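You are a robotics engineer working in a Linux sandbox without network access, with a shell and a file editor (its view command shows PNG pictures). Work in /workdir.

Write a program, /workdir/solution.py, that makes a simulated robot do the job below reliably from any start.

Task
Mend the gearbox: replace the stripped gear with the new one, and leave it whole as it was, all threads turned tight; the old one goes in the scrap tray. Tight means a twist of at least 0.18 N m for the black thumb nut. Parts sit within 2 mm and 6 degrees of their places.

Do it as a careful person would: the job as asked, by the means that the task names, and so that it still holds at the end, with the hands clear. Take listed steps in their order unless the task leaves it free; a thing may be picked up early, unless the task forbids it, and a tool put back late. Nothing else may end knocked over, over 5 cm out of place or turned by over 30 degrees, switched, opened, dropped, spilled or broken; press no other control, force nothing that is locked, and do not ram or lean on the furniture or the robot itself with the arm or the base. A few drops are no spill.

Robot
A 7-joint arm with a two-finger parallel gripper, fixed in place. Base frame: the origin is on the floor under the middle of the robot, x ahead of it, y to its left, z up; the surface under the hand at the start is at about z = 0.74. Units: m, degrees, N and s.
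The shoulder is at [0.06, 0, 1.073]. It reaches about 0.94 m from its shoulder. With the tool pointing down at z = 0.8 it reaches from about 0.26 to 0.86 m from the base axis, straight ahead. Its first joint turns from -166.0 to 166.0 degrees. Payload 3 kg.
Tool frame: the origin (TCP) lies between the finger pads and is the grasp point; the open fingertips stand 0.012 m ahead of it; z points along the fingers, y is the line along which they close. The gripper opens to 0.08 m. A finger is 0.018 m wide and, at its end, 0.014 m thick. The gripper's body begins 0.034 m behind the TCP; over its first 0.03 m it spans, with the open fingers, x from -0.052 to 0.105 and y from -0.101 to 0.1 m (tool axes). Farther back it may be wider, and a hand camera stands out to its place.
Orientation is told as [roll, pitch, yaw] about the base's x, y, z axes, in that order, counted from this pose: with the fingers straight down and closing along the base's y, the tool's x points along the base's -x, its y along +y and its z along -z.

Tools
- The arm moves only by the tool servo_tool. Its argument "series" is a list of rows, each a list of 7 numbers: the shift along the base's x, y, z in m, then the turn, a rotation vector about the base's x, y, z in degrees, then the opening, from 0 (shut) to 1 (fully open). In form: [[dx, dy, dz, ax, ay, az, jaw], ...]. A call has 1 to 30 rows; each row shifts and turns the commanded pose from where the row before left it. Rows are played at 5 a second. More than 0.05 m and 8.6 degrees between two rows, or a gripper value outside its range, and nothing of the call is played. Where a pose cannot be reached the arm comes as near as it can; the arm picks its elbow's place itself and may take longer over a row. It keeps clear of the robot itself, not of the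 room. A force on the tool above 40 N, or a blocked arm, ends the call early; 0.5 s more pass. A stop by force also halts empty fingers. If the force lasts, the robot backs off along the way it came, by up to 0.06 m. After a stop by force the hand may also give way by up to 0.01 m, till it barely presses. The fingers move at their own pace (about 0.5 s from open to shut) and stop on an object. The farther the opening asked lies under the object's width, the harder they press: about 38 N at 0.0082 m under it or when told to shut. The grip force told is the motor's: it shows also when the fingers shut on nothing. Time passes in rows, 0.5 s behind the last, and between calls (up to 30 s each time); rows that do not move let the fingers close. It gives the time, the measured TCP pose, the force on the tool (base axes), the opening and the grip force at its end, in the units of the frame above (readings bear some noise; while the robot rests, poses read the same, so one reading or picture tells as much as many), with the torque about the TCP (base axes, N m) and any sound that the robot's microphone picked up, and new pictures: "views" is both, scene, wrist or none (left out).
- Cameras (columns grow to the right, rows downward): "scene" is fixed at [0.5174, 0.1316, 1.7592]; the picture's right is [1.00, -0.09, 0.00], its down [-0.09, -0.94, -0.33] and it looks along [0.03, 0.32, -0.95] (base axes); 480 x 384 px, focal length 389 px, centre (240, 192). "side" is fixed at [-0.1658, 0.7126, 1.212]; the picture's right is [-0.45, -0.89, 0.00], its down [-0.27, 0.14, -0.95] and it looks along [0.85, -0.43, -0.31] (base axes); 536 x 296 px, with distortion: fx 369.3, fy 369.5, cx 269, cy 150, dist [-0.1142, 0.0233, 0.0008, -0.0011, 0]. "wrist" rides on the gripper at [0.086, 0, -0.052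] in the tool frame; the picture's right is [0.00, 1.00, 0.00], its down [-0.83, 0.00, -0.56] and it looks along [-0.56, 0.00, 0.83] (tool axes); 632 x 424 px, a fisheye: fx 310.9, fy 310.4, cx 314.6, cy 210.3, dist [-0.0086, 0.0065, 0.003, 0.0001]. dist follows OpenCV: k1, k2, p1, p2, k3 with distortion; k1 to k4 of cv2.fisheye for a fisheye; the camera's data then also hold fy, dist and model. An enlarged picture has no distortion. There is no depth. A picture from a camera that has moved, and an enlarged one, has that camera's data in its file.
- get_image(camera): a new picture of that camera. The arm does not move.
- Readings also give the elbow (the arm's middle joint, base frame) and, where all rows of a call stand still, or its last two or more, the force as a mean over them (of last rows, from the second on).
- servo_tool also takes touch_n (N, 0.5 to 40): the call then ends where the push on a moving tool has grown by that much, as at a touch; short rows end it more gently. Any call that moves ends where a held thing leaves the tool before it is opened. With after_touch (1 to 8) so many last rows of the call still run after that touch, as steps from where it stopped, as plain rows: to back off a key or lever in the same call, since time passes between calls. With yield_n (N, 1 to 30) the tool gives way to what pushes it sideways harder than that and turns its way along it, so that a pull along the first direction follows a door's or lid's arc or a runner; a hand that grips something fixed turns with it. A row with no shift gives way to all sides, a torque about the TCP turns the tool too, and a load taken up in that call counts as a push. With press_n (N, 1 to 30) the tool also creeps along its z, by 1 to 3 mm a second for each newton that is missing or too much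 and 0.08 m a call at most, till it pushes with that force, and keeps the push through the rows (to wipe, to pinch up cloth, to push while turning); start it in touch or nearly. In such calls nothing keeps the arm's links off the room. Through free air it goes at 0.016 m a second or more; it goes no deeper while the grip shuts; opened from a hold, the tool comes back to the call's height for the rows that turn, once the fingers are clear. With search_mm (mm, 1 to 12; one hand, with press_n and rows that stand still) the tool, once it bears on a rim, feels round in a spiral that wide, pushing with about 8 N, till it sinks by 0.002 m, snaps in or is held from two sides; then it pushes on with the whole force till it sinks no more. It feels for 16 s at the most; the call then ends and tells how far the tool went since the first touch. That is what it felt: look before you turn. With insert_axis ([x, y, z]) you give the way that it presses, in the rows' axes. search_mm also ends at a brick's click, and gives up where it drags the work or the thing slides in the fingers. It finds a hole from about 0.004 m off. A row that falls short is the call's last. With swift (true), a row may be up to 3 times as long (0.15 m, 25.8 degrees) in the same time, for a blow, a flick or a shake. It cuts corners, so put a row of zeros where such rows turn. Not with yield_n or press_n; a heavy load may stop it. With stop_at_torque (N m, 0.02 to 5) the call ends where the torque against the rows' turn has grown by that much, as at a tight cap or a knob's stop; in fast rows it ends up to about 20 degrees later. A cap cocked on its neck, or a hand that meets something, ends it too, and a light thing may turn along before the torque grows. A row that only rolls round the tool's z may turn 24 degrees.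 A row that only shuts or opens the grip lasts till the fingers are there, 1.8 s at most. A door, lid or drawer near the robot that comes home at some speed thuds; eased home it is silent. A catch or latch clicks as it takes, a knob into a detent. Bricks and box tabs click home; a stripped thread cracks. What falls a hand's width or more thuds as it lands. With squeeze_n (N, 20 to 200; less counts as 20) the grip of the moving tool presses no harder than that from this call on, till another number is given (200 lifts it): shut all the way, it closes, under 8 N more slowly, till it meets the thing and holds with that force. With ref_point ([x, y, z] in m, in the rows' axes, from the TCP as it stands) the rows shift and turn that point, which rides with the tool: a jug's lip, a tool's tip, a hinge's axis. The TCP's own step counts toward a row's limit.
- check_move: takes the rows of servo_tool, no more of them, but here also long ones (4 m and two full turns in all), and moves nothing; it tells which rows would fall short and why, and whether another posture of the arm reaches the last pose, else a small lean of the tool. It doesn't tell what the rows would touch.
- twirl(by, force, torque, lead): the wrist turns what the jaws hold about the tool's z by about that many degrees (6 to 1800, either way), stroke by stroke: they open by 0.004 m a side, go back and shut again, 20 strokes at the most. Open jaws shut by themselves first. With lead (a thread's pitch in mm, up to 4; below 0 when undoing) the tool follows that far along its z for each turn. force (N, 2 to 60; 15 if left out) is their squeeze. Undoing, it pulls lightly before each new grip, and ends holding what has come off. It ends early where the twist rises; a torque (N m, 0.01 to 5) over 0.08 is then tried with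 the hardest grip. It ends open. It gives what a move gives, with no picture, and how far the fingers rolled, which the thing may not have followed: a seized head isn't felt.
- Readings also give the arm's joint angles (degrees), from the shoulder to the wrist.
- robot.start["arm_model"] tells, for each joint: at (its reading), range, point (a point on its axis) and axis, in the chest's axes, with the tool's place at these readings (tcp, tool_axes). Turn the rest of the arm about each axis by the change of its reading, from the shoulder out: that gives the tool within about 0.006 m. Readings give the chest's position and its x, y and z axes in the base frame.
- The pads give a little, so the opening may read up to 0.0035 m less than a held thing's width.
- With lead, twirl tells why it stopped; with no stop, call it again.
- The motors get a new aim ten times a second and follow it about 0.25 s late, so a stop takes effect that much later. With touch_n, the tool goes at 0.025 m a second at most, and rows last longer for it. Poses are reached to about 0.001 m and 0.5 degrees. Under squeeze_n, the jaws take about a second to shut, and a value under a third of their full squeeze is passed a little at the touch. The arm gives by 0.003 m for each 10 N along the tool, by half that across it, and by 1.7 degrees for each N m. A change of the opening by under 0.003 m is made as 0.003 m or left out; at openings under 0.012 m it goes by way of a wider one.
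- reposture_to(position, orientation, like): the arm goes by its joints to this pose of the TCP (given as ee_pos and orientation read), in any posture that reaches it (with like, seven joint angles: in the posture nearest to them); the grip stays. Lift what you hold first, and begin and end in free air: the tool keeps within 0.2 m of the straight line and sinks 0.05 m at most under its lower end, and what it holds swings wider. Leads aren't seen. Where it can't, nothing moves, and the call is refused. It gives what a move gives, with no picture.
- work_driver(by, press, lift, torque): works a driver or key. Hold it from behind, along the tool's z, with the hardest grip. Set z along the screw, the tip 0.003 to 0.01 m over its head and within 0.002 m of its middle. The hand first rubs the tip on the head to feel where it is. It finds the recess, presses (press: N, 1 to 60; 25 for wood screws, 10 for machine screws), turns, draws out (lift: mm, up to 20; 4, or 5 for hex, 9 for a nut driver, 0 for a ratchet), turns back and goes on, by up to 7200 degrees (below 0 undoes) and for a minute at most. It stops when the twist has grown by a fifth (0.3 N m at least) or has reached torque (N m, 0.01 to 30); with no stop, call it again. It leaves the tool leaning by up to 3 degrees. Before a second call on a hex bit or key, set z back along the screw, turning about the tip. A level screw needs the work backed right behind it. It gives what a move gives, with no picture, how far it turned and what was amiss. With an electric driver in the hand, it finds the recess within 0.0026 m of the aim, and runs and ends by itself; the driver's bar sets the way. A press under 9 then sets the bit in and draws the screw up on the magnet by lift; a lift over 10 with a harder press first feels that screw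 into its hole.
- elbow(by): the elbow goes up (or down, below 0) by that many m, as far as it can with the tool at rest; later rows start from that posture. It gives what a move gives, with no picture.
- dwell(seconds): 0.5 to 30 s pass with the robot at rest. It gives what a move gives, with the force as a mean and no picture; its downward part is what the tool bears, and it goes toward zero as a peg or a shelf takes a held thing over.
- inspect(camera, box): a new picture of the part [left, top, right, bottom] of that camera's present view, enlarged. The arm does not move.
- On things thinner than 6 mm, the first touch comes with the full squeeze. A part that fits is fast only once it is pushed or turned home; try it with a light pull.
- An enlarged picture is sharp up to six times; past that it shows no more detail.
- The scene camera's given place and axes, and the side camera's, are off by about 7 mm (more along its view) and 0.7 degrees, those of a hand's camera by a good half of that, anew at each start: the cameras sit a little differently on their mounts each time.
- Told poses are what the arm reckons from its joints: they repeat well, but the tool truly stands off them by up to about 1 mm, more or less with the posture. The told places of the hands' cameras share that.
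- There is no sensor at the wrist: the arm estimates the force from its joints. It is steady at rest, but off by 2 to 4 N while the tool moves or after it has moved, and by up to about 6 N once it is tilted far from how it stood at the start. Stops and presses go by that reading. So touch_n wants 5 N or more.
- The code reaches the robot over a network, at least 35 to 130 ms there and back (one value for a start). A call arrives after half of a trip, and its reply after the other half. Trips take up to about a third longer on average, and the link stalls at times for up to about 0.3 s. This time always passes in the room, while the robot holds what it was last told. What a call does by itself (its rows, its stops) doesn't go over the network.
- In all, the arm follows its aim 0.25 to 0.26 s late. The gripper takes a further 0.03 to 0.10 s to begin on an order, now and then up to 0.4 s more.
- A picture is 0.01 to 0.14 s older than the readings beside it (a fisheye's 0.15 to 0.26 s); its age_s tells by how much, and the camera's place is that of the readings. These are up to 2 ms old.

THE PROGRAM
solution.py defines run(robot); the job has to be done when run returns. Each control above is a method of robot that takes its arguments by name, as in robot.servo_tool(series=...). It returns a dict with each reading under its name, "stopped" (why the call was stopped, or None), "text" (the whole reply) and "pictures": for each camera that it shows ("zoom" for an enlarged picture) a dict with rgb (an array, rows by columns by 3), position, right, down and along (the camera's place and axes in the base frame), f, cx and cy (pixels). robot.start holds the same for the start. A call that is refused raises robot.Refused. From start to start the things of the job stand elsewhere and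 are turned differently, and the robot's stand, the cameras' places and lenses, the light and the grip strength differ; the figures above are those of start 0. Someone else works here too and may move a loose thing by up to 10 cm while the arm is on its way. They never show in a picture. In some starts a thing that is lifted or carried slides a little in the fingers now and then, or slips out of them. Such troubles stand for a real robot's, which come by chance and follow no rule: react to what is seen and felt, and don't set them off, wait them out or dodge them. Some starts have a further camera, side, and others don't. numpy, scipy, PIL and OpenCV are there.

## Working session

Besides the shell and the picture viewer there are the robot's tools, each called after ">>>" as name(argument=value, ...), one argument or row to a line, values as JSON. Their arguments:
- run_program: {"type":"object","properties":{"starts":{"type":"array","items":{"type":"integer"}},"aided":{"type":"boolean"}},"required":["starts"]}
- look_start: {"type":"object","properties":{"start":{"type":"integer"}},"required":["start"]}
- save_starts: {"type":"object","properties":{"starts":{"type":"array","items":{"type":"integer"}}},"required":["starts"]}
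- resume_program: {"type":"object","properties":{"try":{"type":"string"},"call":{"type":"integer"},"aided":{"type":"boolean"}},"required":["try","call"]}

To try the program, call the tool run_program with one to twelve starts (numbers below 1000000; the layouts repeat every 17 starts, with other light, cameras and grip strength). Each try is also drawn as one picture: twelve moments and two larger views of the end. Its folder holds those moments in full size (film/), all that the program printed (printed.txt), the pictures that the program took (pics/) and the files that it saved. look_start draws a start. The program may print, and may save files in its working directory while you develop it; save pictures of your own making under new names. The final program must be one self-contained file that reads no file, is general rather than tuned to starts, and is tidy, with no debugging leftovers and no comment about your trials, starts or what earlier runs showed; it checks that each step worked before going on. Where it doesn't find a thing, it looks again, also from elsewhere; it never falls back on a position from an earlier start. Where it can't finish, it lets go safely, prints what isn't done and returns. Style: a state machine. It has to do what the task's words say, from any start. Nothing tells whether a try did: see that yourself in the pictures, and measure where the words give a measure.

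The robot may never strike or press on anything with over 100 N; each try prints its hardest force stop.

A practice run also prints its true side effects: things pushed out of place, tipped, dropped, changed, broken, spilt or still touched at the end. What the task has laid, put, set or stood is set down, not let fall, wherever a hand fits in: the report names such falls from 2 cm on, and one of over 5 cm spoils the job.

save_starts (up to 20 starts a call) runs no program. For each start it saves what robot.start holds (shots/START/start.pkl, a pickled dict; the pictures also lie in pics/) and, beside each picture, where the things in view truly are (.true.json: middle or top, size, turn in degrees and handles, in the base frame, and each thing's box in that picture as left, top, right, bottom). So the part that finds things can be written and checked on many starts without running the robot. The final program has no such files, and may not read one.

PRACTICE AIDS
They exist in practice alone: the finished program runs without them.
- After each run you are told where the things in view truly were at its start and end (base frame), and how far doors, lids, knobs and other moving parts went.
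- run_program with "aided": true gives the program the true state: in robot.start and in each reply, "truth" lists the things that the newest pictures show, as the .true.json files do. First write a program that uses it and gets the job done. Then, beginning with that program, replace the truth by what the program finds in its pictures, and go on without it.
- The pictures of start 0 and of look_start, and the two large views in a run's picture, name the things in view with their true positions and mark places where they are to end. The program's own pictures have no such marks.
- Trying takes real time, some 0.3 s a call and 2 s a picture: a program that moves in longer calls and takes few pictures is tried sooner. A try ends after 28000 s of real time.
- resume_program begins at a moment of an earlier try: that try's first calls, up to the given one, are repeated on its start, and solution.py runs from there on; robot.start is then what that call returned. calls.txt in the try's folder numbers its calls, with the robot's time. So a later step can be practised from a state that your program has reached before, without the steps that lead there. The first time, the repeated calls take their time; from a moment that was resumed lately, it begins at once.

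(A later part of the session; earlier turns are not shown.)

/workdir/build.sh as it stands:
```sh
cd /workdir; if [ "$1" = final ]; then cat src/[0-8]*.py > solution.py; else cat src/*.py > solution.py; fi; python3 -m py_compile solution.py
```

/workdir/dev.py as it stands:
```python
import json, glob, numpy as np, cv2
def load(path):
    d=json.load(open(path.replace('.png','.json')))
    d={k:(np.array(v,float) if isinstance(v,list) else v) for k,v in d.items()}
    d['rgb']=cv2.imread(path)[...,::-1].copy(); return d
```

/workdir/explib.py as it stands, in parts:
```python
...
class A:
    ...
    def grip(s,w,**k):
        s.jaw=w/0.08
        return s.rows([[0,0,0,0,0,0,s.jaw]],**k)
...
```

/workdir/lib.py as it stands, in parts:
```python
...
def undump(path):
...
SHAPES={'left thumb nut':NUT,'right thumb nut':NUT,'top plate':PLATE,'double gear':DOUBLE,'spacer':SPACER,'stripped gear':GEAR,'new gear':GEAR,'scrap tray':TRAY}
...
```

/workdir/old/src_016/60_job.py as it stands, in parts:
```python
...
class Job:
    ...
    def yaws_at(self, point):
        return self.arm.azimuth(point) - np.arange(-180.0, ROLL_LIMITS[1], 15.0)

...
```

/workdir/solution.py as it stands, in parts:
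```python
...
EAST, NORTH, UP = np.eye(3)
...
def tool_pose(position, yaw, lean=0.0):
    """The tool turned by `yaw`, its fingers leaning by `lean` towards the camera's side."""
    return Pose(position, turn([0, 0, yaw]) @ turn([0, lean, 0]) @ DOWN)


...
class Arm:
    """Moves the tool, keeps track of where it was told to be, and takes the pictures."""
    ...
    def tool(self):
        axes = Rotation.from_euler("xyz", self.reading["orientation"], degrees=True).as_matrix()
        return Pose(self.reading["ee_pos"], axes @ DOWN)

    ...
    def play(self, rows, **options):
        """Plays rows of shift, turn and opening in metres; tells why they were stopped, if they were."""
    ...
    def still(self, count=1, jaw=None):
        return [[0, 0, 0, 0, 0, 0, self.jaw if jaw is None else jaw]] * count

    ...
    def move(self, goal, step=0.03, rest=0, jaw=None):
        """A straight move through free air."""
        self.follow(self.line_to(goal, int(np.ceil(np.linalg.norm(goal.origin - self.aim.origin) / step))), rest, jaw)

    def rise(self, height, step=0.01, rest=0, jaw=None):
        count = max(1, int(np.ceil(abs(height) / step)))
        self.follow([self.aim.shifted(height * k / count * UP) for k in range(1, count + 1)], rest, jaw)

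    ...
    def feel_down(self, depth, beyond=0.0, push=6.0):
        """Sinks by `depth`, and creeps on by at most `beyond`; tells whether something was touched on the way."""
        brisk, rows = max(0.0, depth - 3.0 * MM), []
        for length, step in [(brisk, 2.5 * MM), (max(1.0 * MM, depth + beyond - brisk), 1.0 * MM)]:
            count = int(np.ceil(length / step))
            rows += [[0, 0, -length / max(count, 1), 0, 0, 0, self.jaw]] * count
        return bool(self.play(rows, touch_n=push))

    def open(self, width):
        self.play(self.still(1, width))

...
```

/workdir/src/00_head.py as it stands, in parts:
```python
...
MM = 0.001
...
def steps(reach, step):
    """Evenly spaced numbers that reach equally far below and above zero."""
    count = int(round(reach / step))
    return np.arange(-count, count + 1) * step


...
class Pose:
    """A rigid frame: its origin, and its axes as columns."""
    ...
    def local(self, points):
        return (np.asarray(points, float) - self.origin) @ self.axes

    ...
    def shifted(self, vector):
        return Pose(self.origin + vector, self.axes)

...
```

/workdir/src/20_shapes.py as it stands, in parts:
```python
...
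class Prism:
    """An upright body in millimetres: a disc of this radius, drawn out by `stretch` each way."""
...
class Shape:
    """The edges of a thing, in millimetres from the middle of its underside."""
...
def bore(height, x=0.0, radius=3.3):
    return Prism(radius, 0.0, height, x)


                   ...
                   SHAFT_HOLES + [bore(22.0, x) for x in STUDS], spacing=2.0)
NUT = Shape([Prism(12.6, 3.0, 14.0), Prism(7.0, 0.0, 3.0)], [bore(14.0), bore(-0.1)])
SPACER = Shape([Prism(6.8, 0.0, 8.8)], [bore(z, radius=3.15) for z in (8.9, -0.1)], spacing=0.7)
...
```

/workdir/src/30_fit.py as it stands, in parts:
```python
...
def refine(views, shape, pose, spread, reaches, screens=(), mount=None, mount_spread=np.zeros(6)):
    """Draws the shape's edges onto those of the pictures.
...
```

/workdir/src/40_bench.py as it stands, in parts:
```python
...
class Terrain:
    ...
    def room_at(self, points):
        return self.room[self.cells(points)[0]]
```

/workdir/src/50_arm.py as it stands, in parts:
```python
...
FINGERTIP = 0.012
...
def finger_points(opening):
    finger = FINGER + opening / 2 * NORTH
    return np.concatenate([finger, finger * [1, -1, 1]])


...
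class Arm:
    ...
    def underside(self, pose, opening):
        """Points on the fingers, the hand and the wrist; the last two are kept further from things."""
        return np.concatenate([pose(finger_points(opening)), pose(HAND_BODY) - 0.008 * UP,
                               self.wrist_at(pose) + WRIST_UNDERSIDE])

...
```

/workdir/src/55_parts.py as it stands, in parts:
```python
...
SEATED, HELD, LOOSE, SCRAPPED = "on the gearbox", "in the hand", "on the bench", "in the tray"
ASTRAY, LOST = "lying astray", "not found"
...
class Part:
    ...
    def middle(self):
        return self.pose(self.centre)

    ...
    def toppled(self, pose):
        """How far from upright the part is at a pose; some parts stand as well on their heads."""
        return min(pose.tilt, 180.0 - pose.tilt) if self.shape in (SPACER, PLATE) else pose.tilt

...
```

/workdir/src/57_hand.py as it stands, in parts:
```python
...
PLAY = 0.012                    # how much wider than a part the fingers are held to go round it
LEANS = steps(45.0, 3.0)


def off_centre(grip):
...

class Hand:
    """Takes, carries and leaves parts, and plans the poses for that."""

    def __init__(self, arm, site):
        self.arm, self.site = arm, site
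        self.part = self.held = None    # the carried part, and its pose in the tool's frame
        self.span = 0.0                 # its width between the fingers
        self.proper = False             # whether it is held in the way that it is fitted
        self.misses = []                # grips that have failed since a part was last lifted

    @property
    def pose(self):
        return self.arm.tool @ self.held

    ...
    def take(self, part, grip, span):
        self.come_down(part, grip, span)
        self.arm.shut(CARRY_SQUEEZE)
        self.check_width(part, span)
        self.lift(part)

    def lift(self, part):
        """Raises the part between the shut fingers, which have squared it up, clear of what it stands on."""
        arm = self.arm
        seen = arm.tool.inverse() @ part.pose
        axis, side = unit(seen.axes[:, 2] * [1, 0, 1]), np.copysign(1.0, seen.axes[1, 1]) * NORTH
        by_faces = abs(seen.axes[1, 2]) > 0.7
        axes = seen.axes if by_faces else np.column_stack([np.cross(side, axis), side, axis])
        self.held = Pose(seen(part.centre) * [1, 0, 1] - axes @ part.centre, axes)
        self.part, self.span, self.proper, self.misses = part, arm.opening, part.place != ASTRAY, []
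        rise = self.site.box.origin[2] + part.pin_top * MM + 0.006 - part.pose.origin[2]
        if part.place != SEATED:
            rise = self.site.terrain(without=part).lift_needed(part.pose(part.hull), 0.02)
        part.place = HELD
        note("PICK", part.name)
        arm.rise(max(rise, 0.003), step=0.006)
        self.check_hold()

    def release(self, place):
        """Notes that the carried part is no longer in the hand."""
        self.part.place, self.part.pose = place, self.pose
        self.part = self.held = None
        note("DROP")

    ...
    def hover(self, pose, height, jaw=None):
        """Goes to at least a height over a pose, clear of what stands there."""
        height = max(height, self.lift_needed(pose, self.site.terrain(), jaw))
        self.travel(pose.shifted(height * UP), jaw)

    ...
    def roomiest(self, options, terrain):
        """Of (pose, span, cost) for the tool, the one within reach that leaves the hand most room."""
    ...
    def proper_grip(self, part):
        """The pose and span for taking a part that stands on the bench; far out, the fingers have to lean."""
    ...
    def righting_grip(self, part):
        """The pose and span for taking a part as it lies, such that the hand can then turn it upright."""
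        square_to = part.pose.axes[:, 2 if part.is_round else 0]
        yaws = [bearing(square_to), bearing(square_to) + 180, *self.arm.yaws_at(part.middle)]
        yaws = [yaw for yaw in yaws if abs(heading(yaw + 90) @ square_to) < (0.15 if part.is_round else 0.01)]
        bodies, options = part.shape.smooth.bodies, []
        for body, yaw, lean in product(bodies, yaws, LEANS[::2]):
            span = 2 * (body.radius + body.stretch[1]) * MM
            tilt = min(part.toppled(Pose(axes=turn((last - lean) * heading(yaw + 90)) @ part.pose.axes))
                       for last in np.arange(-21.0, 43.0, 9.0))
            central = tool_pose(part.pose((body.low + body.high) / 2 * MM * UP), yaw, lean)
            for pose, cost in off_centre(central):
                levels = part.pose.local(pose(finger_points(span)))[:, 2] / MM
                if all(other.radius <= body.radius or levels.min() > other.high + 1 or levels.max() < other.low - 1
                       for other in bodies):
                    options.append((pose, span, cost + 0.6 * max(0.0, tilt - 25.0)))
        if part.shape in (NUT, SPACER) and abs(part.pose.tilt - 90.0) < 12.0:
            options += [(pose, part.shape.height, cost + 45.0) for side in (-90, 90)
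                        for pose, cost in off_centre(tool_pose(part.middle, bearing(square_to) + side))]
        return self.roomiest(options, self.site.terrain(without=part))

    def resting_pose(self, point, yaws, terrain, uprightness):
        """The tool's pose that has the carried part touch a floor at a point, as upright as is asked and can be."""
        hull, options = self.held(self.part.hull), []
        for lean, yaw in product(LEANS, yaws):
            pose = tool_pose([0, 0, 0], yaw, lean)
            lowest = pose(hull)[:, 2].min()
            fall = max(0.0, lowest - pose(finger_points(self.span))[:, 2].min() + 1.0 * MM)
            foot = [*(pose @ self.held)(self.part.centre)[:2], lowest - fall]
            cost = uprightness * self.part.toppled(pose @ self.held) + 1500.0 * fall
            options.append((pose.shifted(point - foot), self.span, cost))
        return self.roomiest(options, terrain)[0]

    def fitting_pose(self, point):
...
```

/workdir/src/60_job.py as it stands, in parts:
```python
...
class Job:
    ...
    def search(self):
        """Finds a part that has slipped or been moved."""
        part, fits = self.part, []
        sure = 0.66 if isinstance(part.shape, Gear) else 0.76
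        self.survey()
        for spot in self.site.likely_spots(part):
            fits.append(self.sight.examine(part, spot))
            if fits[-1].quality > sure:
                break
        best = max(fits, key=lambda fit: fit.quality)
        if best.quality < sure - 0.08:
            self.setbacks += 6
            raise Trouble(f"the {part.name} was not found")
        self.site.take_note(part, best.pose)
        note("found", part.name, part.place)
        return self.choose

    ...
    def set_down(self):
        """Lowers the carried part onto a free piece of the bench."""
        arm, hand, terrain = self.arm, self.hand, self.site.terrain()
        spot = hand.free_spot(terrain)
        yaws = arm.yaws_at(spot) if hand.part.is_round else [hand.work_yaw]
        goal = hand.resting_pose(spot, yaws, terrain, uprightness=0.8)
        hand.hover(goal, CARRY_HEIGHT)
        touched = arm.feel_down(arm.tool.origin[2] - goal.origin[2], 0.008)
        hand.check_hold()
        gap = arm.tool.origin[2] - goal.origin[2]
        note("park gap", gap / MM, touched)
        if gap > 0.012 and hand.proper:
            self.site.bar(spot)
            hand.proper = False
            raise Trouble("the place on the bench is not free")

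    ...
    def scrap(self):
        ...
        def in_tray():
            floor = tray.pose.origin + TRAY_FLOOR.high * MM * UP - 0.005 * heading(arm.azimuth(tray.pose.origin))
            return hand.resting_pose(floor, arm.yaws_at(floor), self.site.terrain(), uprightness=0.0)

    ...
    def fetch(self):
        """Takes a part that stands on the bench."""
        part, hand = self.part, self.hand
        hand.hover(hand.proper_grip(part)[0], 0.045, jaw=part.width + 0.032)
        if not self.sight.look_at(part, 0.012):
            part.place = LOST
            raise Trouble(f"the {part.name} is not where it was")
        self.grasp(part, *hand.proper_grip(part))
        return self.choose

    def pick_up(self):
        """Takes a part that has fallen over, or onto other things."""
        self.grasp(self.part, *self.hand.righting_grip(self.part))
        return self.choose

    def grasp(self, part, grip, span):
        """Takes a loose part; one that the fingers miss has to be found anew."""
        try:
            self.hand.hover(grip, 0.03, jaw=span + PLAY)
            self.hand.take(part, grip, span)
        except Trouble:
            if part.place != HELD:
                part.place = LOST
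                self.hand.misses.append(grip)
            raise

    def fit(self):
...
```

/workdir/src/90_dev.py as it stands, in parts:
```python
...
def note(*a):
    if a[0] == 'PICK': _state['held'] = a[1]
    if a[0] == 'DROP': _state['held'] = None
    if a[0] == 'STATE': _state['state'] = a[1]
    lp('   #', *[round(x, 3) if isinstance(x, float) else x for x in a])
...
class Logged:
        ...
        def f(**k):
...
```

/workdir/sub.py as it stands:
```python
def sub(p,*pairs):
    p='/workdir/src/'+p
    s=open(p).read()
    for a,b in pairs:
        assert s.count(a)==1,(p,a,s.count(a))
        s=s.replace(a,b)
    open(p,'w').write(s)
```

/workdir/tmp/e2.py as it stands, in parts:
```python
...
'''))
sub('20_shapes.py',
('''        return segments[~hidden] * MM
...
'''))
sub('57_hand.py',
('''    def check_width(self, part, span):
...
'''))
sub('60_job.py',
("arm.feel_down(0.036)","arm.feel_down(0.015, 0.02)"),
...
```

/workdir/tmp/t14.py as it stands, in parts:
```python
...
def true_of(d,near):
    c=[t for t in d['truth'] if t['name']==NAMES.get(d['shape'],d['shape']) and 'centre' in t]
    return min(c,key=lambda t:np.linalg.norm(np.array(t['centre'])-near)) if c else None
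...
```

View /workdir/tmp/m.png

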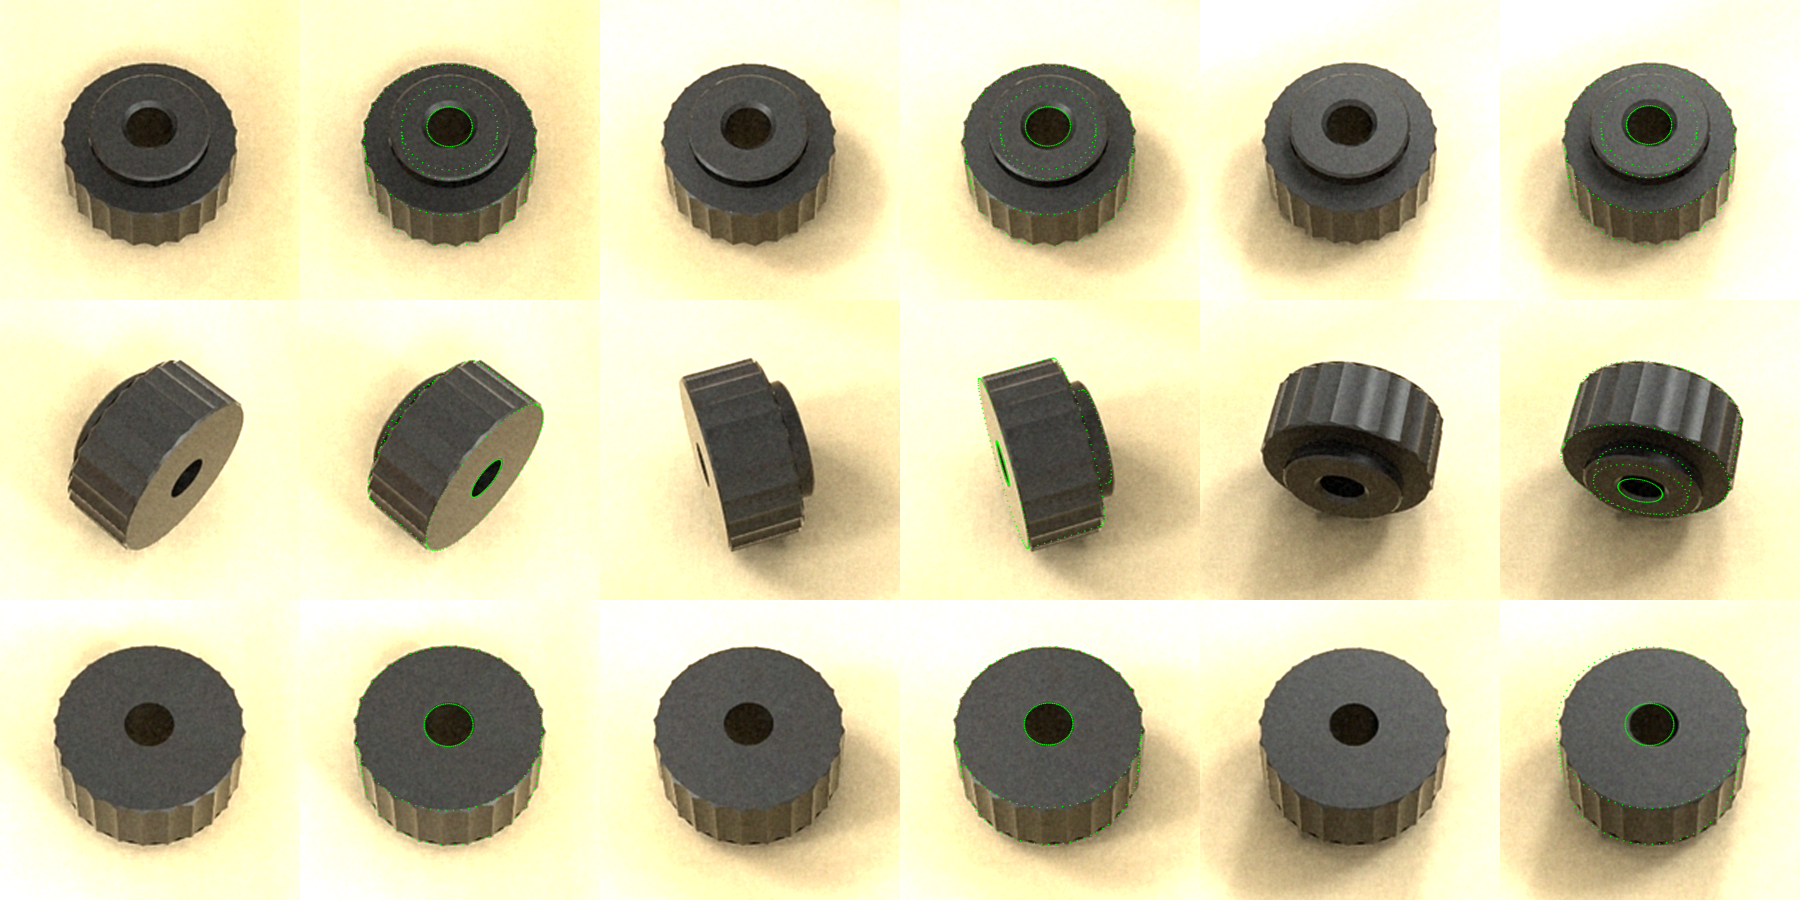

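```bash
cd /workdir; cat > tmp/t37.py <<'E'
import sys; sys.path.insert(0,'/workdir')
from lib import *
import glob
D=[undump(glob.glob('/workdir/runs/023_start0/d%03d_examine.pkl'%a)[0]) for a in (86,88,90,104,106)]
for r,h,b in [(7,3,3.3),(8,3,3.3),(8.5,3,3.3),(8.5,3.5,3.3),(8.5,4,3.3),(8.5,4,3.6),(8.5,4,4.0),(8.2,4,3.6),(8.8,4,3.6),(8.5,4.5,3.6),(8.5,3,3.6),(8.5,2.5,3.6)]:
    sh=Shape([Prism(12.6,h,14.0),Prism(r,0,h)],[bore(14.0),bore(-0.1,radius=b)])
    q=[refine(d['views'],sh,d['fit'].pose,[.003,.003,.003,8,8,0],np.array([1.5,1,.7,.5,.5])*MM) for d in D]
    q2=[refine(d['views'],sh,f.pose,[.003,.003,.003,8,8,0],np.array([.3,.25])*MM).quality for d,f in zip(D,q)]
    print(r,h,b,np.round([f.quality for f in q],2),np.round(q2,2),np.round([d['box'].local(f.pose([0,0,.007]))[2]/MM for d,f in zip(D,q)],1))
E
python3 tmp/t37.py
```

```text
7 3 3.3 [0.79 0.81 0.82 0.86 0.89] [0.56 0.62 0.6  0.74 0.76] [-42.6 -42.6 -42.7 -36.4 -42.8]
8 3 3.3 [0.81 0.85 0.84 0.9  0.89] [0.58 0.57 0.54 0.75 0.76] [-42.4 -42.3 -42.5 -36.2 -42.8]
8.5 3 3.3 [0.9  0.92 0.92 0.92 0.89] [0.68 0.76 0.72 0.79 0.76] [-42.5 -42.6 -42.6 -36.2 -42.8]
8.5 3.5 3.3 [0.87 0.91 0.91 0.91 0.9 ] [0.65 0.68 0.65 0.79 0.72] [-42.3 -42.3 -42.4 -36.5 -42.8]
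8.5 4 3.3 [0.85 0.84 0.86 0.83 0.88] [0.62 0.63 0.57 0.72 0.69] [-42.  -42.1 -42.3 -36.3 -42.8]
8.5 4 3.6 [0.84 0.84 0.85 0.84 0.88] [0.65 0.64 0.59 0.72 0.69] [-41.8 -41.9 -42.2 -36.4 -42.8]
8.5 4 4.0 [0.88 0.9  0.9  0.85 0.88] [0.7  0.75 0.76 0.75 0.69] [-41.7 -41.7 -41.7 -36.4 -42.8]
8.2 4 3.6 [0.85 0.86 0.85 0.85 0.88] [0.56 0.59 0.55 0.72 0.69] [-41.8 -41.8 -41.9 -36.4 -42.8]
8.8 4 3.6 [0.83 0.87 0.87 0.83 0.88] [0.58 0.6  0.61 0.69 0.69] [-41.8 -41.7 -41.7 -36.3 -42.8]
8.5 4.5 3.6 [0.79 0.81 0.76 0.85 0.86] [0.58 0.62 0.54 0.73 0.7 ] [-41.8 -41.6 -42.4 -36.3 -42.8]
8.5 3 3.6 [0.89 0.94 0.94 0.92 0.89] [0.64 0.65 0.67 0.82 0.76] [-42.6 -42.6 -42.6 -36.3 -42.8]
8.5 2.5 3.6 [0.92 0.94 0.94 0.89 0.89] [0.65 0.7  0.67 0.7  0.76] [-42.9 -42.9 -42.9 -36.2 -42.7]
```

```bash
cd /workdir; python3 - <<'E'
from sub import sub
sub('20_shapes.py',("Prism(7.0, 0.0, 3.0)]","Prism(8.5, 0.0, 3.0)]"))
E
grep -n -m1 -B3 -A22 "found top plate" runs/023_start174/log.txt | cut -c1-200; grep -n "calib" runs/023_start174/log.txt; sed -n '1,3p' runs/023_start174/calls.txt; wc -l runs/023_start174/calls.txt
```

```text
176-122 inspect {'camera': 'wrist', 'box': [151, 0, 477, 326]}
177-   # examine top plate [-0.0214 -0.0662 -0.05  ] [-0.019  -0.0665 -0.0406] tilt 21.724 0.922
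178-   @ dump 8 examine
179:   # found top plate lying astray
180-   # STATE choose top plate
181-123 elbow {'by': 0.15} 370.9 [0.1405, 0.6732, 0.9102] [0.0, -0.1, -107.2] F [1.2, -0.9, -0.4] Mz 0.15 w 0.0798 0.0 j 59 27 -157 e1.29 out of reach, approached as far as the arm can: row 1
182-   # STATE pick_up top plate
183-   # plan [-0.0185 -0.0705 -0.0316] roll -97.033 lean 3.0 span 0.034 over 0.0 crowd 65.216 cost 75.816
184-124 servo {'n': 14} 376.8 [0.1432, 0.6693, 0.8163] [0.2, -3.4, 179.8] F [0.58, -0.68, 0.98] Mz 0.06 w 0.0455 0.0 j 70 13 -92 e1.25 
185-125 servo {'n': 3} 378.0 [0.1432, 0.6693, 0.8164] [0.2, -3.4, 179.8] F [0.66, -0.81, 1.25] Mz 0.05 w 0.0455 0.1 j 70 13 -92 e1.25 
186-126 servo {'touch_n': 8.0, 'n': 26} 383.2 [0.1437, 0.6693, 0.7648] [0.1, -3.3, 179.8] F [0.0, -1.1, 3.6] Mz 0.06 w 0.0455 0.1 j 70 13 -92 e1.22 stopped in row 24: TOUCH
187-   # SETBACK the fingers met something over the top plate
188-   # STATE recover top plate
189-127 servo {'n': 3} 384.4 [0.1437, 0.6694, 0.7649] [0.2, -3.4, 179.8] F [0.05, -0.58, 2.95] Mz 0.04 w 0.0455 0.0 j 70 13 -92 e1.22 
190-128 servo {'n': 1} 385.3 [0.1435, 0.6681, 0.7648] [0.2, -3.4, 179.9] F [0.55, -3.29, 2.94] Mz 0.1 w 0.053 0.1 j 70 13 -92 e1.22 
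191-129 servo {'n': 3} 386.5 [0.1438, 0.6693, 0.7947] [0.2, -3.4, 179.8] F [0.2, -0.3, -1.6] Mz -0.05 w 0.0535 0.0 j 69 14 -92 e1.24 
192-   # STATE resume top plate
193-   # STATE choose top plate
194-130 elbow {'by': 0.15} 387.3 [0.1438, 0.6693, 0.7946] [0.2, -3.4, 179.8] F [0.2, 0.0, -1.8] Mz -0.03 w 0.0535 0.1 j 69 13 -92 e1.24 out of reach, approached as far as the arm can: row 1
195-   # STATE search top plate
196-131 servo {'n': 3} 388.5 [0.1439, 0.6691, 0.8792] [0.2, -3.4, 179.7] F [0.0, 1.1, -0.6] Mz -0.12 w 0.0535 0.0 j 67 16 -92 e1.28 
197-132 servo {'n': 16} 392.8 [0.1914, 0.54, 1.0203] [0.0, 0.0, 89.8] F [1.18, 1.01, 0.54] Mz -0.05 w 0.08 0.1 j 69 7 -13 e1.38 
198-133 get_image {'camera': 'wrist'}
199-134 servo {'n': 15} 397.0 [0.192, 0.7392, 1.0193] [0.0, 0.2, 89.8] F [0.96, -0.92, -0.79] Mz 0.07 w 0.08 0.0 j 76 5 -8 e1.25 
200-135 get_image {'camera': 'wrist'}
201-   @ dump 9 chart
24:   # calib [0.162  0.7401 0.7873] -0.055 [-0.0008  0.0019 -0.0004  0.2635  0.0455 -0.0963] 0.826
27:   # calib [0.162  0.7401 0.7902] -0.054 [-0.0008  0.0035 -0.0028  0.2691  0.045  -0.0967] 0.828
1 0.1 s get_image
2 0.2 s inspect
3 1.5 s servo_tool
625 runs/023_start174/calls.txt
```

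```bash
cd /workdir; grep -n "examine top plate" runs/023_start174/log.txt | cut -c1-130 | head -4; sed -i 's/^INJECT, MOST_DROPS, SEED, ONLY = .*/INJECT, MOST_DROPS, SEED, ONLY = 0.0, 4, 1, ()/' src/90_dev.py; sh build.sh; cat >> solution.py <<'E'

def run(robot):
    robot = Logged(robot)
    r = robot.servo_tool(series=[[0,0,0.03,0,0,0,0]]*2, views='wrist')
    class R: pass
    robot.start = dict(robot.start); robot.start['pictures'] = r['pictures']
    st = dict(r); st['arm_model'] = _model; robot.start = st
    arm = Arm(robot)
    def plate():
        r = robot.servo_tool(series=arm.still(1, 0.0), views='both')
        t = [t for t in r['truth'] if 'plate' in t['name']]
        print([(x['name'], x.get('centre') or x.get('top'), x.get('turn'), x.get('tilt')) for x in t]); return t[0]
    for push in (4.0, 8.0):
        t = plate(); c = np.array(t['centre'])
        arm.move(tool_pose(c + 0.04 * UP, 180.0), rest=2, jaw=0.0)
        print('touch', arm.feel_down(0.02, 0.015), arm.tool.origin)
        print(arm.play([[0, -0.003, 0, 0, 0, 0, 0]] * 10, press_n=push), arm.tool.origin, arm.force)
        arm.rise(0.05)
    plate()
E
python3 - <<'E'
import pickle,glob
s=pickle.load(open('/workdir/shots/174/start.pkl','rb')) if glob.glob('/workdir/shots/174/start.pkl') else pickle.load(open(sorted(glob.glob('/workdir/shots/*/start.pkl'))[0],'rb'))
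open('/workdir/solution.py','a').write('\n_model=%r\n'%(s['arm_model'],))
E
tail -c 600 solution.py
```

```text
177:   # examine top plate [-0.0214 -0.0662 -0.05  ] [-0.019  -0.0665 -0.0406] tilt 21.724 0.922
208:   # examine top plate [-0.0214 -0.0662 -0.05  ] [-0.0191 -0.0665 -0.0404] tilt 21.807 0.913
242:   # examine top plate [-0.0194 -0.0712 -0.05  ] [-0.0189 -0.0714 -0.0463] tilt 1.336 0.845
557:   # examine top plate [-0.0194 -0.0712 -0.05  ] [-0.0191 -0.0718 -0.0462] tilt 2.439 0.872
[-164.0, 164.0], [-33.0, 179.0], [-209.0, 119.0]], 'point': [[0.06, 0.0, 0.0], [0.06, 0.0, 0.0], [-0.0616, -0.162, 0.2425], [-0.1003, -0.094, 0.2686], [-0.1644, 0.2869, 0.197], [-0.1644, 0.2869, 0.197], [-0.1679, 0.3748, 0.09]], 'axis': [[0.0, 0.0, 1.0], [-0.7998, 0.6003, 0.0], [-0.3849, -0.5127, 0.7674], [-0.7948, -0.2386, -0.558], [-0.0367, 0.9367, -0.3482], [-0.9992, -0.0389, 0.0008], [-0.0008, -0.0002, -1.0]], 'slides': [False, False, False, False, False, False, False], 'tcp': [-0.168, 0.3748, -0.01], 'tool_axes': [[-1.0, 0.0001, 0.0008], [0.0001, 1.0, -0.0002], [-0.0008, -0.0002, -1.0]]}
```

>>> resume_program(
  try="023_start174",
  call=129,
  aided=true,
)

```text
start 174: the program ran to its end; ended at 400 s after 12 calls; force stops 0; side effects: none; picture: runs/024_start174/film.png
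truly, at the start (base frame, m): new gear middle [0.228, 0.612, 0.75], turned 149.0 degrees; double gear middle [0.158, 0.74, 0.774], turned 0.0 degrees; input pinion middle [0.124, 0.74, 0.774], turned 0.0 degrees; gearbox top plate middle [0.163, 0.74, 0.794], turned 0.0 degrees; black thumb nut middle [0.095, 0.74, 0.805], turned 0.0 degrees; black thumb nut middle [0.231, 0.74, 0.805], turned 0.0 degrees; stripped gear middle [0.192, 0.74, 0.77], turned 0.0 degrees; scrap tray top [0.347, 0.81, 0.744], turned 0.0 degrees; long side board middle [-0.148, 0.635, 0.761], turned 0.0 degrees; long side board middle [-0.148, 0.679, 0.761], turned 0.0 degrees
truly, at the end (base frame, m): new gear middle [0.234, 0.605, 0.75], turned 155.0 degrees; shaft collar middle [0.193, 0.74, 0.784], turned 0.0 degrees; double gear middle [0.157, 0.74, 0.774], turned 0.0 degrees; input pinion middle [0.124, 0.74, 0.774], turned 0.0 degrees; gearbox top plate middle [0.135, 0.614, 0.744], turned 9.0 degrees; black thumb nut middle [0.03, 0.672, 0.747], turned 158.0 degrees; black thumb nut middle [0.321, 0.64, 0.747], turned 161.0 degrees; stripped gear middle [0.192, 0.74, 0.77], turned 0.0 degrees; scrap tray top [0.347, 0.81, 0.744], turned 0.0 degrees; long side board middle [-0.148, 0.635, 0.761], turned 0.0 degrees; long side board middle [-0.148, 0.679, 0.761], turned 0.0 degrees; scrap tray middle [0.347, 0.81, 0.751], turned 0.0 degrees; mudguard middle [-0.153, 0.735, 0.756], turned 0.0 degrees; canopy hoop middle [-0.021, 0.895, 0.763], turned 0.0 degrees; mudguard middle [-0.153, 0.793, 0.756], turned 0.0 degrees; canopy hoop middle [-0.065, 0.895, 0.763], turned 0.0 degrees
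[('gearbox top plate', [0.138, 0.654, 0.744], None, 0)]
touch True [0.1376 0.6551 0.7607]
None [0.1378 0.6249 0.7603] [1.2 2.2 2.3]
[('gearbox top plate', [0.137, 0.638, 0.744], None, 0)]
touch True [0.1374 0.6373 0.7601]
None [0.1373 0.6102 0.7599] [1.2 4.2 7.7]
[('gearbox top plate', [0.135, 0.614, 0.744], None, 0)]
```

```bash
cd /workdir; cat sub.py; grep -n "8.5, 0.0, 3.0" src/20_shapes.py; grep -n "^INJECT" src/90_dev.py; ls runs | tail -3; cat st.py
```

```text
def sub(p,*pairs):
    p='/workdir/src/'+p
    s=open(p).read()
    for a,b in pairs:
        assert s.count(a)==1,(p,a,s.count(a))
        s=s.replace(a,b)
    open(p,'w').write(s)
134:NUT = Shape([Prism(12.6, 3.0, 14.0), Prism(8.5, 0.0, 3.0)], [bore(14.0), bore(-0.1)])
8:INJECT, MOST_DROPS, SEED, ONLY = 0.0, 4, 1, ()
023_start16
023_start174
024_start174
import sys,glob,re
import numpy as np
def nums(s): return [float(x) for x in re.findall(r'-?\d+\.?\d*(?:e-?\d+)?',s)]
for run in sys.argv[1:]:
  for d in sorted(glob.glob('/workdir/runs/%03d_start*'%int(run)),key=lambda d:int(d.split('start')[1])):
    L=open(d+'/log.txt').read().split('\n'); out=[]; t=0; pick=None; q=[]; gaps=[]; held=0; pos=None; dist=0; tot=0
    for l in L:
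        m=re.match(r'\d+ \w+ \{.*?\} ([\d.]+) \[(.*?)\]',l)
        if m:
            t=float(m[1]); p=np.array(nums(m[2]))
            if pick is not None and pos is not None: dist+=np.linalg.norm(p-pos)
            pos=p
            if 'left the tool' in l and pick is not None:
                out.append('SLIP %s +%.0fs %.2fm z%.3f%s'%(pick[1],t-pick[0],dist,p[2],' thud' if 'thud' in l else '')); held+=t-pick[0]; tot+=dist; pick=None
            if 'passed its limit' in l: out.append('FORCE@%d'%int(l.split()[0]))
            if 'out of reach' in l and ' servo ' in l: out.append('short@%d'%int(l.split()[0]))
            if 'crack' in l: out.append('CRACK')
        if '# PICK' in l: pick=(t,l.split('PICK ')[1][:9]); dist=0
        if '# DROP' in l and pick: held+=t-pick[0]; tot+=dist; pick=None
        m=re.match(r'   # (hand|look) ([a-z ]+) \[(.*?)\] (.*)',l)
        if m:
            dv=np.array(nums(m[3])); qq=max(nums(m[4].split(']')[-1]) or [0]); q.append((qq,m[1][0]+':'+m[2][:8]))
            if m[1]=='hand' and np.linalg.norm(dv)>2.5: out.append('slide %s %s'%(m[2][:9],np.round(dv,1)))
            if m[1]=='look' and np.linalg.norm(dv)>6.5: out.append('off %s %s'%(m[2][:9],np.round(dv,0)))
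        if '# fit gap' in l: gaps.append(round(nums(l)[0],1))
        if 'SETBACK' in l and 'left the tool' not in l:
            s='!'+l.split('SETBACK ')[1][:50]
            if s not in out: out.append(s)
    print(d.split('start')[1],'t%.0f held %.0fs %.1fm'%(t,held,tot),'minq',' '.join('%.2f %s'%x for x in sorted(q)[:2]),'gaps',gaps,'|','; '.join(out))
```

```bash
cd /workdir; sed -n '286,291p;459,464p;711,716p' runs/023_start0/log.txt | cut -c1-200; grep -n "examine right" runs/023_start0/log.txt | head -24 | cut -c1-140; grep calib runs/023_start0/log.txt
```

```text
   # plan [ 0.1363  0.0056 -0.0361] roll 40.305 lean 3.0 span 0.025 over 0.0 crowd 7.5 cost 86.544
206 servo {'n': 9} 991.0 [0.7377, 0.3856, 0.7867] [-0.1, -2.5, -10.7] F [-0.9, -0.31, 1.44] Mz 0.19 w 0.0376 0.0 j 31 -2 40 e1.14 
207 servo {'n': 3} 992.2 [0.7376, 0.3856, 0.7867] [-0.1, -2.5, -10.7] F [-1.2, -0.63, 1.69] Mz 0.2 w 0.0376 0.0 j 31 -2 40 e1.14 
208 servo {'n': 2} 993.3 [0.7385, 0.3865, 0.7866] [-0.1, -3.0, -10.7] F [0.1, 0.1, 1.0] Mz 0.31 w 0.0376 0.1 j 31 -2 41 e1.14 
209 servo {'touch_n': 8.0, 'n': 16} 995.9 [0.7391, 0.3873, 0.7732] [0.0, -3.1, -10.7] F [-1.2, -0.5, 2.5] Mz 0.14 w 0.0376 0.0 j 31 -2 41 e1.13 stopped in row 10: TOUCH
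   # SETBACK the fingers met something over the right thumb nut
   # plan [ 0.1415  0.0088 -0.0359] roll -154.981 lean 3.0 span 0.025 over 0.0 crowd 7.5 cost 86.398
327 servo {'n': 30} 1748.4 [0.7444, 0.385, 0.787] [0.0, 2.8, -175.8] F [-0.2, -0.1, 1.4] Mz 0.17 w 0.0376 0.1 j 15 25 -143 e1.12 
328 servo {'n': 1} 1749.2 [0.7444, 0.385, 0.7871] [0.0, 2.8, -175.9] F [-0.19, 0.03, 1.32] Mz 0.18 w 0.0376 0.0 j 15 25 -143 e1.12 
329 servo {'n': 3} 1750.5 [0.7444, 0.385, 0.7871] [0.0, 2.8, -175.9] F [-0.19, 0.04, 1.36] Mz 0.17 w 0.0376 0.0 j 15 25 -143 e1.12 
330 servo {'touch_n': 8.0, 'n': 16} 1753.0 [0.7448, 0.3855, 0.773] [-0.3, 3.0, -175.9] F [-0.4, -0.8, 3.1] Mz 0.25 w 0.0376 0.0 j 15 25 -143 e1.11 stopped in row 9: TOUCH
   # SETBACK the fingers met something over the right thumb nut
   # plan [ 0.1455  0.0039 -0.036 ] roll -50.36 lean 3.0 span 0.025 over 0.0 crowd 7.5 cost 87.29
503 servo {'n': 19} 2819.6 [0.743, 0.3777, 0.7853] [-0.1, -3.0, 79.3] F [-0.29, -0.14, 1.56] Mz 0.21 w 0.0368 0.0 j 21 11 -47 e1.13 
504 servo {'n': 3} 2820.9 [0.743, 0.3778, 0.7855] [-0.1, -3.0, 79.3] F [-0.26, -0.37, 2.08] Mz 0.22 w 0.0368 0.0 j 21 11 -47 e1.13 
505 servo {'n': 2} 2821.9 [0.7442, 0.3791, 0.7872] [-0.1, -3.0, 79.3] F [-0.2, 0.6, 1.8] Mz 0.18 w 0.0368 0.0 j 21 11 -47 e1.13 
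506 servo {'touch_n': 8.0, 'n': 16} 2824.3 [0.7446, 0.3789, 0.7728] [-0.1, -3.0, 79.3] F [0.6, 0.3, 2.3] Mz 0.46 w 0.0368 0.0 j 22 11 -47 e1.12 stopped in row 9: TOUCH
   # SETBACK the fingers met something over the right thumb nut
140:   # examine right thumb nut [ 0.1431  0.0105 -0.05  ] [ 0.1417  0.0091 -0.043 ] tilt 179.728 0.704
148:   # examine right thumb nut [ 0.0954 -0.03   -0.05  ] [ 0.0603 -0.0247 -0.022 ] tilt 93.96 0.563
156:   # examine right thumb nut [ 0.07  -0.022 -0.05 ] [ 0.0564 -0.0247 -0.0206] tilt 91.832 0.583
164:   # examine right thumb nut [ 0.07   0.022 -0.05 ] [ 0.0573  0.0219 -0.0191] tilt 75.917 0.5
172:   # examine right thumb nut [-0.    -0.022 -0.05 ] [-0.0131 -0.0248 -0.0185] tilt 83.808 0.577
180:   # examine right thumb nut [ 0.     0.022 -0.05 ] [-0.02    0.0198 -0.0129] tilt 121.689 0.59
188:   # examine right thumb nut [-0.07  -0.022 -0.05 ] [-0.0347 -0.0263 -0.0153] tilt 75.179 0.628
196:   # examine right thumb nut [-0.07   0.022 -0.05 ] [-0.0288  0.021  -0.0169] tilt 106.833 0.747
225:   # examine right thumb nut [ 0.144   0.0105 -0.05  ] [ 0.1417  0.0092 -0.0433] tilt 179.509 0.727
233:   # examine right thumb nut [-0.0288  0.021  -0.05  ] [-0.0155  0.0268  0.0011] tilt 75.895 0.416
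241:   # examine right thumb nut [ 0.     0.022 -0.05 ] [-0.0046  0.0258  0.0004] tilt 78.246 0.475
249:   # examine right thumb nut [-0.07   0.022 -0.05 ] [-0.0289  0.0206 -0.0156] tilt 105.923 0.65
257:   # examine right thumb nut [-0.    -0.022 -0.05 ] [-0.0371 -0.0247 -0.023 ] tilt 96.161 0.63
265:   # examine right thumb nut [-0.07  -0.022 -0.05 ] [-0.0363 -0.025  -0.02  ] tilt 75.822 0.642
273:   # examine right thumb nut [ 0.07   0.022 -0.05 ] [ 0.0726  0.0146 -0.0193] tilt 100.296 0.504
281:   # examine right thumb nut [ 0.07  -0.022 -0.05 ] [ 0.0561 -0.0246 -0.0208] tilt 92.717 0.597
311:   # examine right thumb nut [ 0.1426  0.011  -0.05  ] [ 0.1418  0.009  -0.0433] tilt 179.341 0.711
319:   # examine right thumb nut [ 0.1417  0.0092 -0.05  ] [ 0.1417  0.0092 -0.0435] tilt 179.287 0.733
327:   # examine right thumb nut [ 0.07   0.022 -0.05 ] [ 0.0521  0.0216 -0.017 ] tilt 100.846 0.537
335:   # examine right thumb nut [ 0.07  -0.022 -0.05 ] [ 0.0562 -0.0247 -0.0206] tilt 92.624 0.594
343:   # examine right thumb nut [ 0.     0.022 -0.05 ] [-0.0236  0.0217 -0.0174] tilt 104.125 0.659
351:   # examine right thumb nut [-0.    -0.022 -0.05 ] [-0.0327 -0.0244 -0.0234] tilt 96.163 0.664
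359:   # examine right thumb nut [-0.07   0.022 -0.05 ] [-0.0287  0.0207 -0.0159] tilt 104.676 0.646
367:   # examine right thumb nut [-0.07  -0.022 -0.05 ] [-0.0362 -0.0245 -0.0212] tilt 75.731 0.669
   # calib [0.6381 0.479  0.7954] -44.806 [-0.0022  0.0053  0.0037 -0.3238  0.1191  0.2695] 0.868
   # calib [0.6381 0.479  0.7897] -44.805 [-0.0021  0.0022  0.0084 -0.3227  0.1169  0.2672] 0.864
```

```bash
cd /workdir; cat tmp/t14.py | head -30; cat > tmp/t38.py <<'E'
import sys; sys.path.insert(0,'/workdir'); sys.path.insert(0,'/workdir/tmp')
from t14 import *
from collections import defaultdict
T=defaultdict(list); F=defaultdict(list)
for a in sys.argv[1:]:
  for p in sorted(glob.glob('/workdir/runs/%s_start*/d*_examine.pkl'%a)):
    d=pickle.load(open(p,'rb')); d.pop('views')
    def un(x): return Pose(x[1],x[2])
    d['spot']=un(d['spot']); pose=un(d['fit'][1]); q=d['fit'][2]
    sh=SHAPES[d['shape']]; c=pose([0,0,sh.height/2])
    t=true_of(d,c) if d['truth'] else None
    err=np.linalg.norm(c-t['centre'])/MM if t else 999
    k=d['shape'].replace('left ','').replace('right ','')
    (T if err<4 else F)[k].append((round(q,2),p.split('/')[-2][2:].replace('_start','_')+p.split('/')[-1][:4]))
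for k in T: print(k,len(T[k]),'true',[q for q,_ in sorted(T[k])[:14]],'\n   false',len(F[k]),sorted(F[k])[-6:])
E
python3 tmp/t38.py 022 023
```

```text
import sys; sys.path.insert(0,'/workdir')
from lib import *
import glob
NAMES={'left thumb nut':'black thumb nut','right thumb nut':'black thumb nut','top plate':'gearbox top plate','spacer':'shaft collar'}
def true_of(d,near):
    c=[t for t in d['truth'] if t['name']==NAMES.get(d['shape'],d['shape']) and 'centre' in t]
    return min(c,key=lambda t:np.linalg.norm(np.array(t['centre'])-near)) if c else None
if __name__=='__main__':
  for p in sorted(glob.glob('/workdir/runs/%03d_*/d*_hand.pkl'%int(sys.argv[1]))):
    d=undump(p); sh=SHAPES[d['shape']]; f=d['fit']; c=f.pose([0,0,sh.height/2]); t=true_of(d,c); tool=d['tool']
    if sh not in (DOUBLE,SPACER): continue
    e=(c-t['centre'])@tool.axes/MM if t else None
    h=tool.inverse()@f.pose; g=tool.inverse()@d['guess']
    print(p[-21:-9],d['shape'][:8].ljust(8),'err',np.round(e,1) if t else None,'held',np.round(h.origin/MM,1),'guess',np.round(g.origin/MM,1),'tilt',round(np.degrees(h.axes[0,2]),1),t and t['tilt'],'q %.2f'%f.quality)
stripped gear 20 true [0.64, 0.74, 0.75, 0.76, 0.76, 0.76, 0.76, 0.77, 0.77, 0.77, 0.78, 0.78, 0.79, 0.8] 
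   false 62 [(0.53, '2_3d011'), (0.54, '2_13d015'), (0.55, '3_0d118'), (0.56, '3_0d116'), (0.61, '3_0d121'), (0.8, '2_10d013')]
new gear 14 true [0.7, 0.74, 0.74, 0.75, 0.75, 0.79, 0.81, 0.82, 0.83, 0.83, 0.83, 0.84, 0.85, 0.89] 
   false 2 [(0.73, '2_6d014'), (0.73, '2_6d016')]
spacer 10 true [0.9, 0.93, 0.94, 0.95, 0.95, 0.95, 0.97, 0.97, 0.98, 0.99] 
   false 0 []
double gear 11 true [0.69, 0.73, 0.75, 0.76, 0.78, 0.8, 0.8, 0.81, 0.81, 0.82, 0.82] 
   false 0 []
thumb nut 34 true [0.7, 0.71, 0.71, 0.72, 0.72, 0.72, 0.73, 0.73, 0.73, 0.73, 0.74, 0.74, 0.74, 0.77] 
   false 54 [(0.75, '3_0d012'), (0.77, '3_0d056'), (0.77, '3_0d100'), (0.82, '3_0d082'), (0.82, '3_0d092'), (0.82, '3_0d094')]
top plate 19 true [0.84, 0.85, 0.85, 0.86, 0.86, 0.86, 0.86, 0.87, 0.87, 0.87, 0.87, 0.87, 0.88, 0.88] 
   false 0 []
```

```bash
cd /workdir; python3 - <<'E'
from sub import sub
sub('57_hand.py',
('''LEANS = steps(45.0, 3.0)
''','''LEANS = steps(45.0, 3.0)
RESTING_LEANS = np.arange(-27.0, 58.0, 3.0)
'''),
('''class Hand:
''','''def unrighted(tilt):
    """A cost for leaving a part at a tilt; past its tipping point it would only fall back on its head."""
    return 0.7 * tilt + 3.0 * max(0.0, tilt - 100.0)


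class Hand:
'''),
('''        self.misses = []                # grips that have failed since a part was last lifted
''','''        self.misses, self.drags = [], 0  # grips that have failed and drags made since a part was last lifted
'''),
('''        self.part, self.span, self.proper, self.misses = part, arm.opening, part.place != ASTRAY, []
''','''        self.part, self.span, self.proper = part, arm.opening, part.place != ASTRAY
        self.misses, self.drags = [], 0
'''),
('''    def release(self, place):
''','''    def should_drag(self, part, grip, span):
        """Whether a part lies low, and in a place that is too tight for a grip."""
        crowding = self.site.terrain(without=part).crowding(grip(finger_points(span + PLAY)))
        lies_low = self.site.bench.local(part.pose(part.hull))[:, 2].min() < 0.016
        return lies_low and self.drags < 2 + len(self.misses) // 2 and crowding > (1.0 if self.misses else 15.0)

    def drag(self, part):
        """Draws a part towards the open bench, with the shut fingertips pressed on its top."""
        arm, terrain, hull = self.arm, self.site.terrain(without=part), part.pose(part.hull)
        self.drags += 1
        ahead = np.reshape([0.01, 0.02, 0.03, 0.05, 0.08], (-1, 1, 1))
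        way = max(map(heading, range(0, 360, 30)),
                  key=lambda way: np.minimum(terrain.room_at(hull + ahead * way), 0.04).mean())
        top = np.append(part.middle[:2], hull[:, 2].max())
        poses = [tool_pose(top, yaw, lean) @ Pose(-FINGERTIP * UP) for yaw, lean in product(arm.yaws_at(top), LEANS)]
        pose, _ = self.roomiest([(pose, -PLAY, 0.0) for pose in poses], terrain)
        self.hover(pose, 0.015, jaw=0.0)
        if arm.feel_down(arm.tool.origin[2] - pose.origin[2], top[2] - part.middle[2]):
            arm.rise(-2.0 * MM)
            arm.play([[*0.003 * way, 0, 0, 0, 0]] * 13, touch_n=15.0)
        note("drag", way, arm.force)
        arm.rise(0.03)

    def release(self, place):
'''),
('''                       for last in np.arange(-21.0, 43.0, 9.0))
''','''                       for last in RESTING_LEANS[::2])
'''),
("cost + 0.6 * max(0.0, tilt - 25.0)))","cost + unrighted(max(tilt, 10.0))))"),
("cost + 45.0) for side","cost + 52.0) for side"),
('''    def resting_pose(self, point, yaws, terrain, uprightness):
        """The tool's pose that has the carried part touch a floor at a point, as upright as is asked and can be."""
        hull, options = self.held(self.part.hull), []
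        for lean, yaw in product(LEANS, yaws):
            pose = tool_pose([0, 0, 0], yaw, lean)
            lowest = pose(hull)[:, 2].min()
            fall = max(0.0, lowest - pose(finger_points(self.span))[:, 2].min() + 1.0 * MM)
            foot = [*(pose @ self.held)(self.part.centre)[:2], lowest - fall]
            cost = uprightness * self.part.toppled(pose @ self.held) + 1500.0 * fall
            options.append((pose.shifted(point - foot), self.span, cost))
        return self.roomiest(options, terrain)[0]
''','''    def resting_pose(self, point, yaws, terrain, upright):
        """The tool's pose that has the carried part touch a floor at a point; if asked, as upright as can be."""
        hull, options = self.held(self.part.hull), []
        for lean, yaw in product(RESTING_LEANS, yaws):
            pose = tool_pose(point, yaw, lean)
            lowest = pose(hull)[:, 2].min()
            fall = max(0.0, lowest - self.arm.underside(pose, self.span)[:, 2].min() + 1.0 * MM)
            foot = [*(pose @ self.held)(self.part.centre)[:2], lowest - fall]
            cost = upright * unrighted(self.part.toppled(pose @ self.held)) + (1500.0 if fall < 0.012 else 9000.0) * fall
            options.append((pose.shifted(point - foot), self.span, cost))
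        return self.roomiest(options, terrain)[0]
'''))
sub('60_job.py',
("uprightness=0.8","upright=True"),("uprightness=0.0","upright=False"),
("else 0.76","else 0.8"),
('''        self.grasp(part, *hand.proper_grip(part))
        return self.choose
''','''        return self.grasp(*hand.proper_grip(part))
'''),
('''        self.grasp(self.part, *self.hand.righting_grip(self.part))
        return self.choose
''','''        return self.grasp(*self.hand.righting_grip(self.part))
'''),
('''    def grasp(self, part, grip, span):
        """Takes a loose part; one that the fingers miss has to be found anew."""
        try:
            self.hand.hover(grip, 0.03, jaw=span + PLAY)
            self.hand.take(part, grip, span)
        except Trouble:
            if part.place != HELD:
                part.place = LOST
                self.hand.misses.append(grip)
            raise
''','''    def grasp(self, grip, span):
        """Takes a loose part; one that the fingers miss has to be found anew."""
        part, hand = self.part, self.hand
        if hand.should_drag(part, grip, span):
            return self.drag_clear
        try:
            hand.hover(grip, 0.03, jaw=span + PLAY)
            hand.take(part, grip, span)
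        except Trouble:
            if part.place != HELD:
                part.place = LOST
                hand.misses.append(grip)
            raise
        return self.choose

    def drag_clear(self):
        try:
            self.hand.drag(self.part)
        finally:
            self.part.place = LOST
        return self.choose
'''))
E
sed -i 's/^INJECT, MOST_DROPS, SEED, ONLY = .*/INJECT, MOST_DROPS, SEED, ONLY = 0.025, 4, 1, ()/' src/90_dev.py; sh build.sh
```

```text
(no output)
```

```bash
cd /workdir; grep -n "^INJECT" solution.py; grep -c "def drag" solution.py; python3 -m pyflakes solution.py 2>/dev/null | head
```

```text
2013:INJECT, MOST_DROPS, SEED, ONLY = 0.025, 4, 1, ()
2
```

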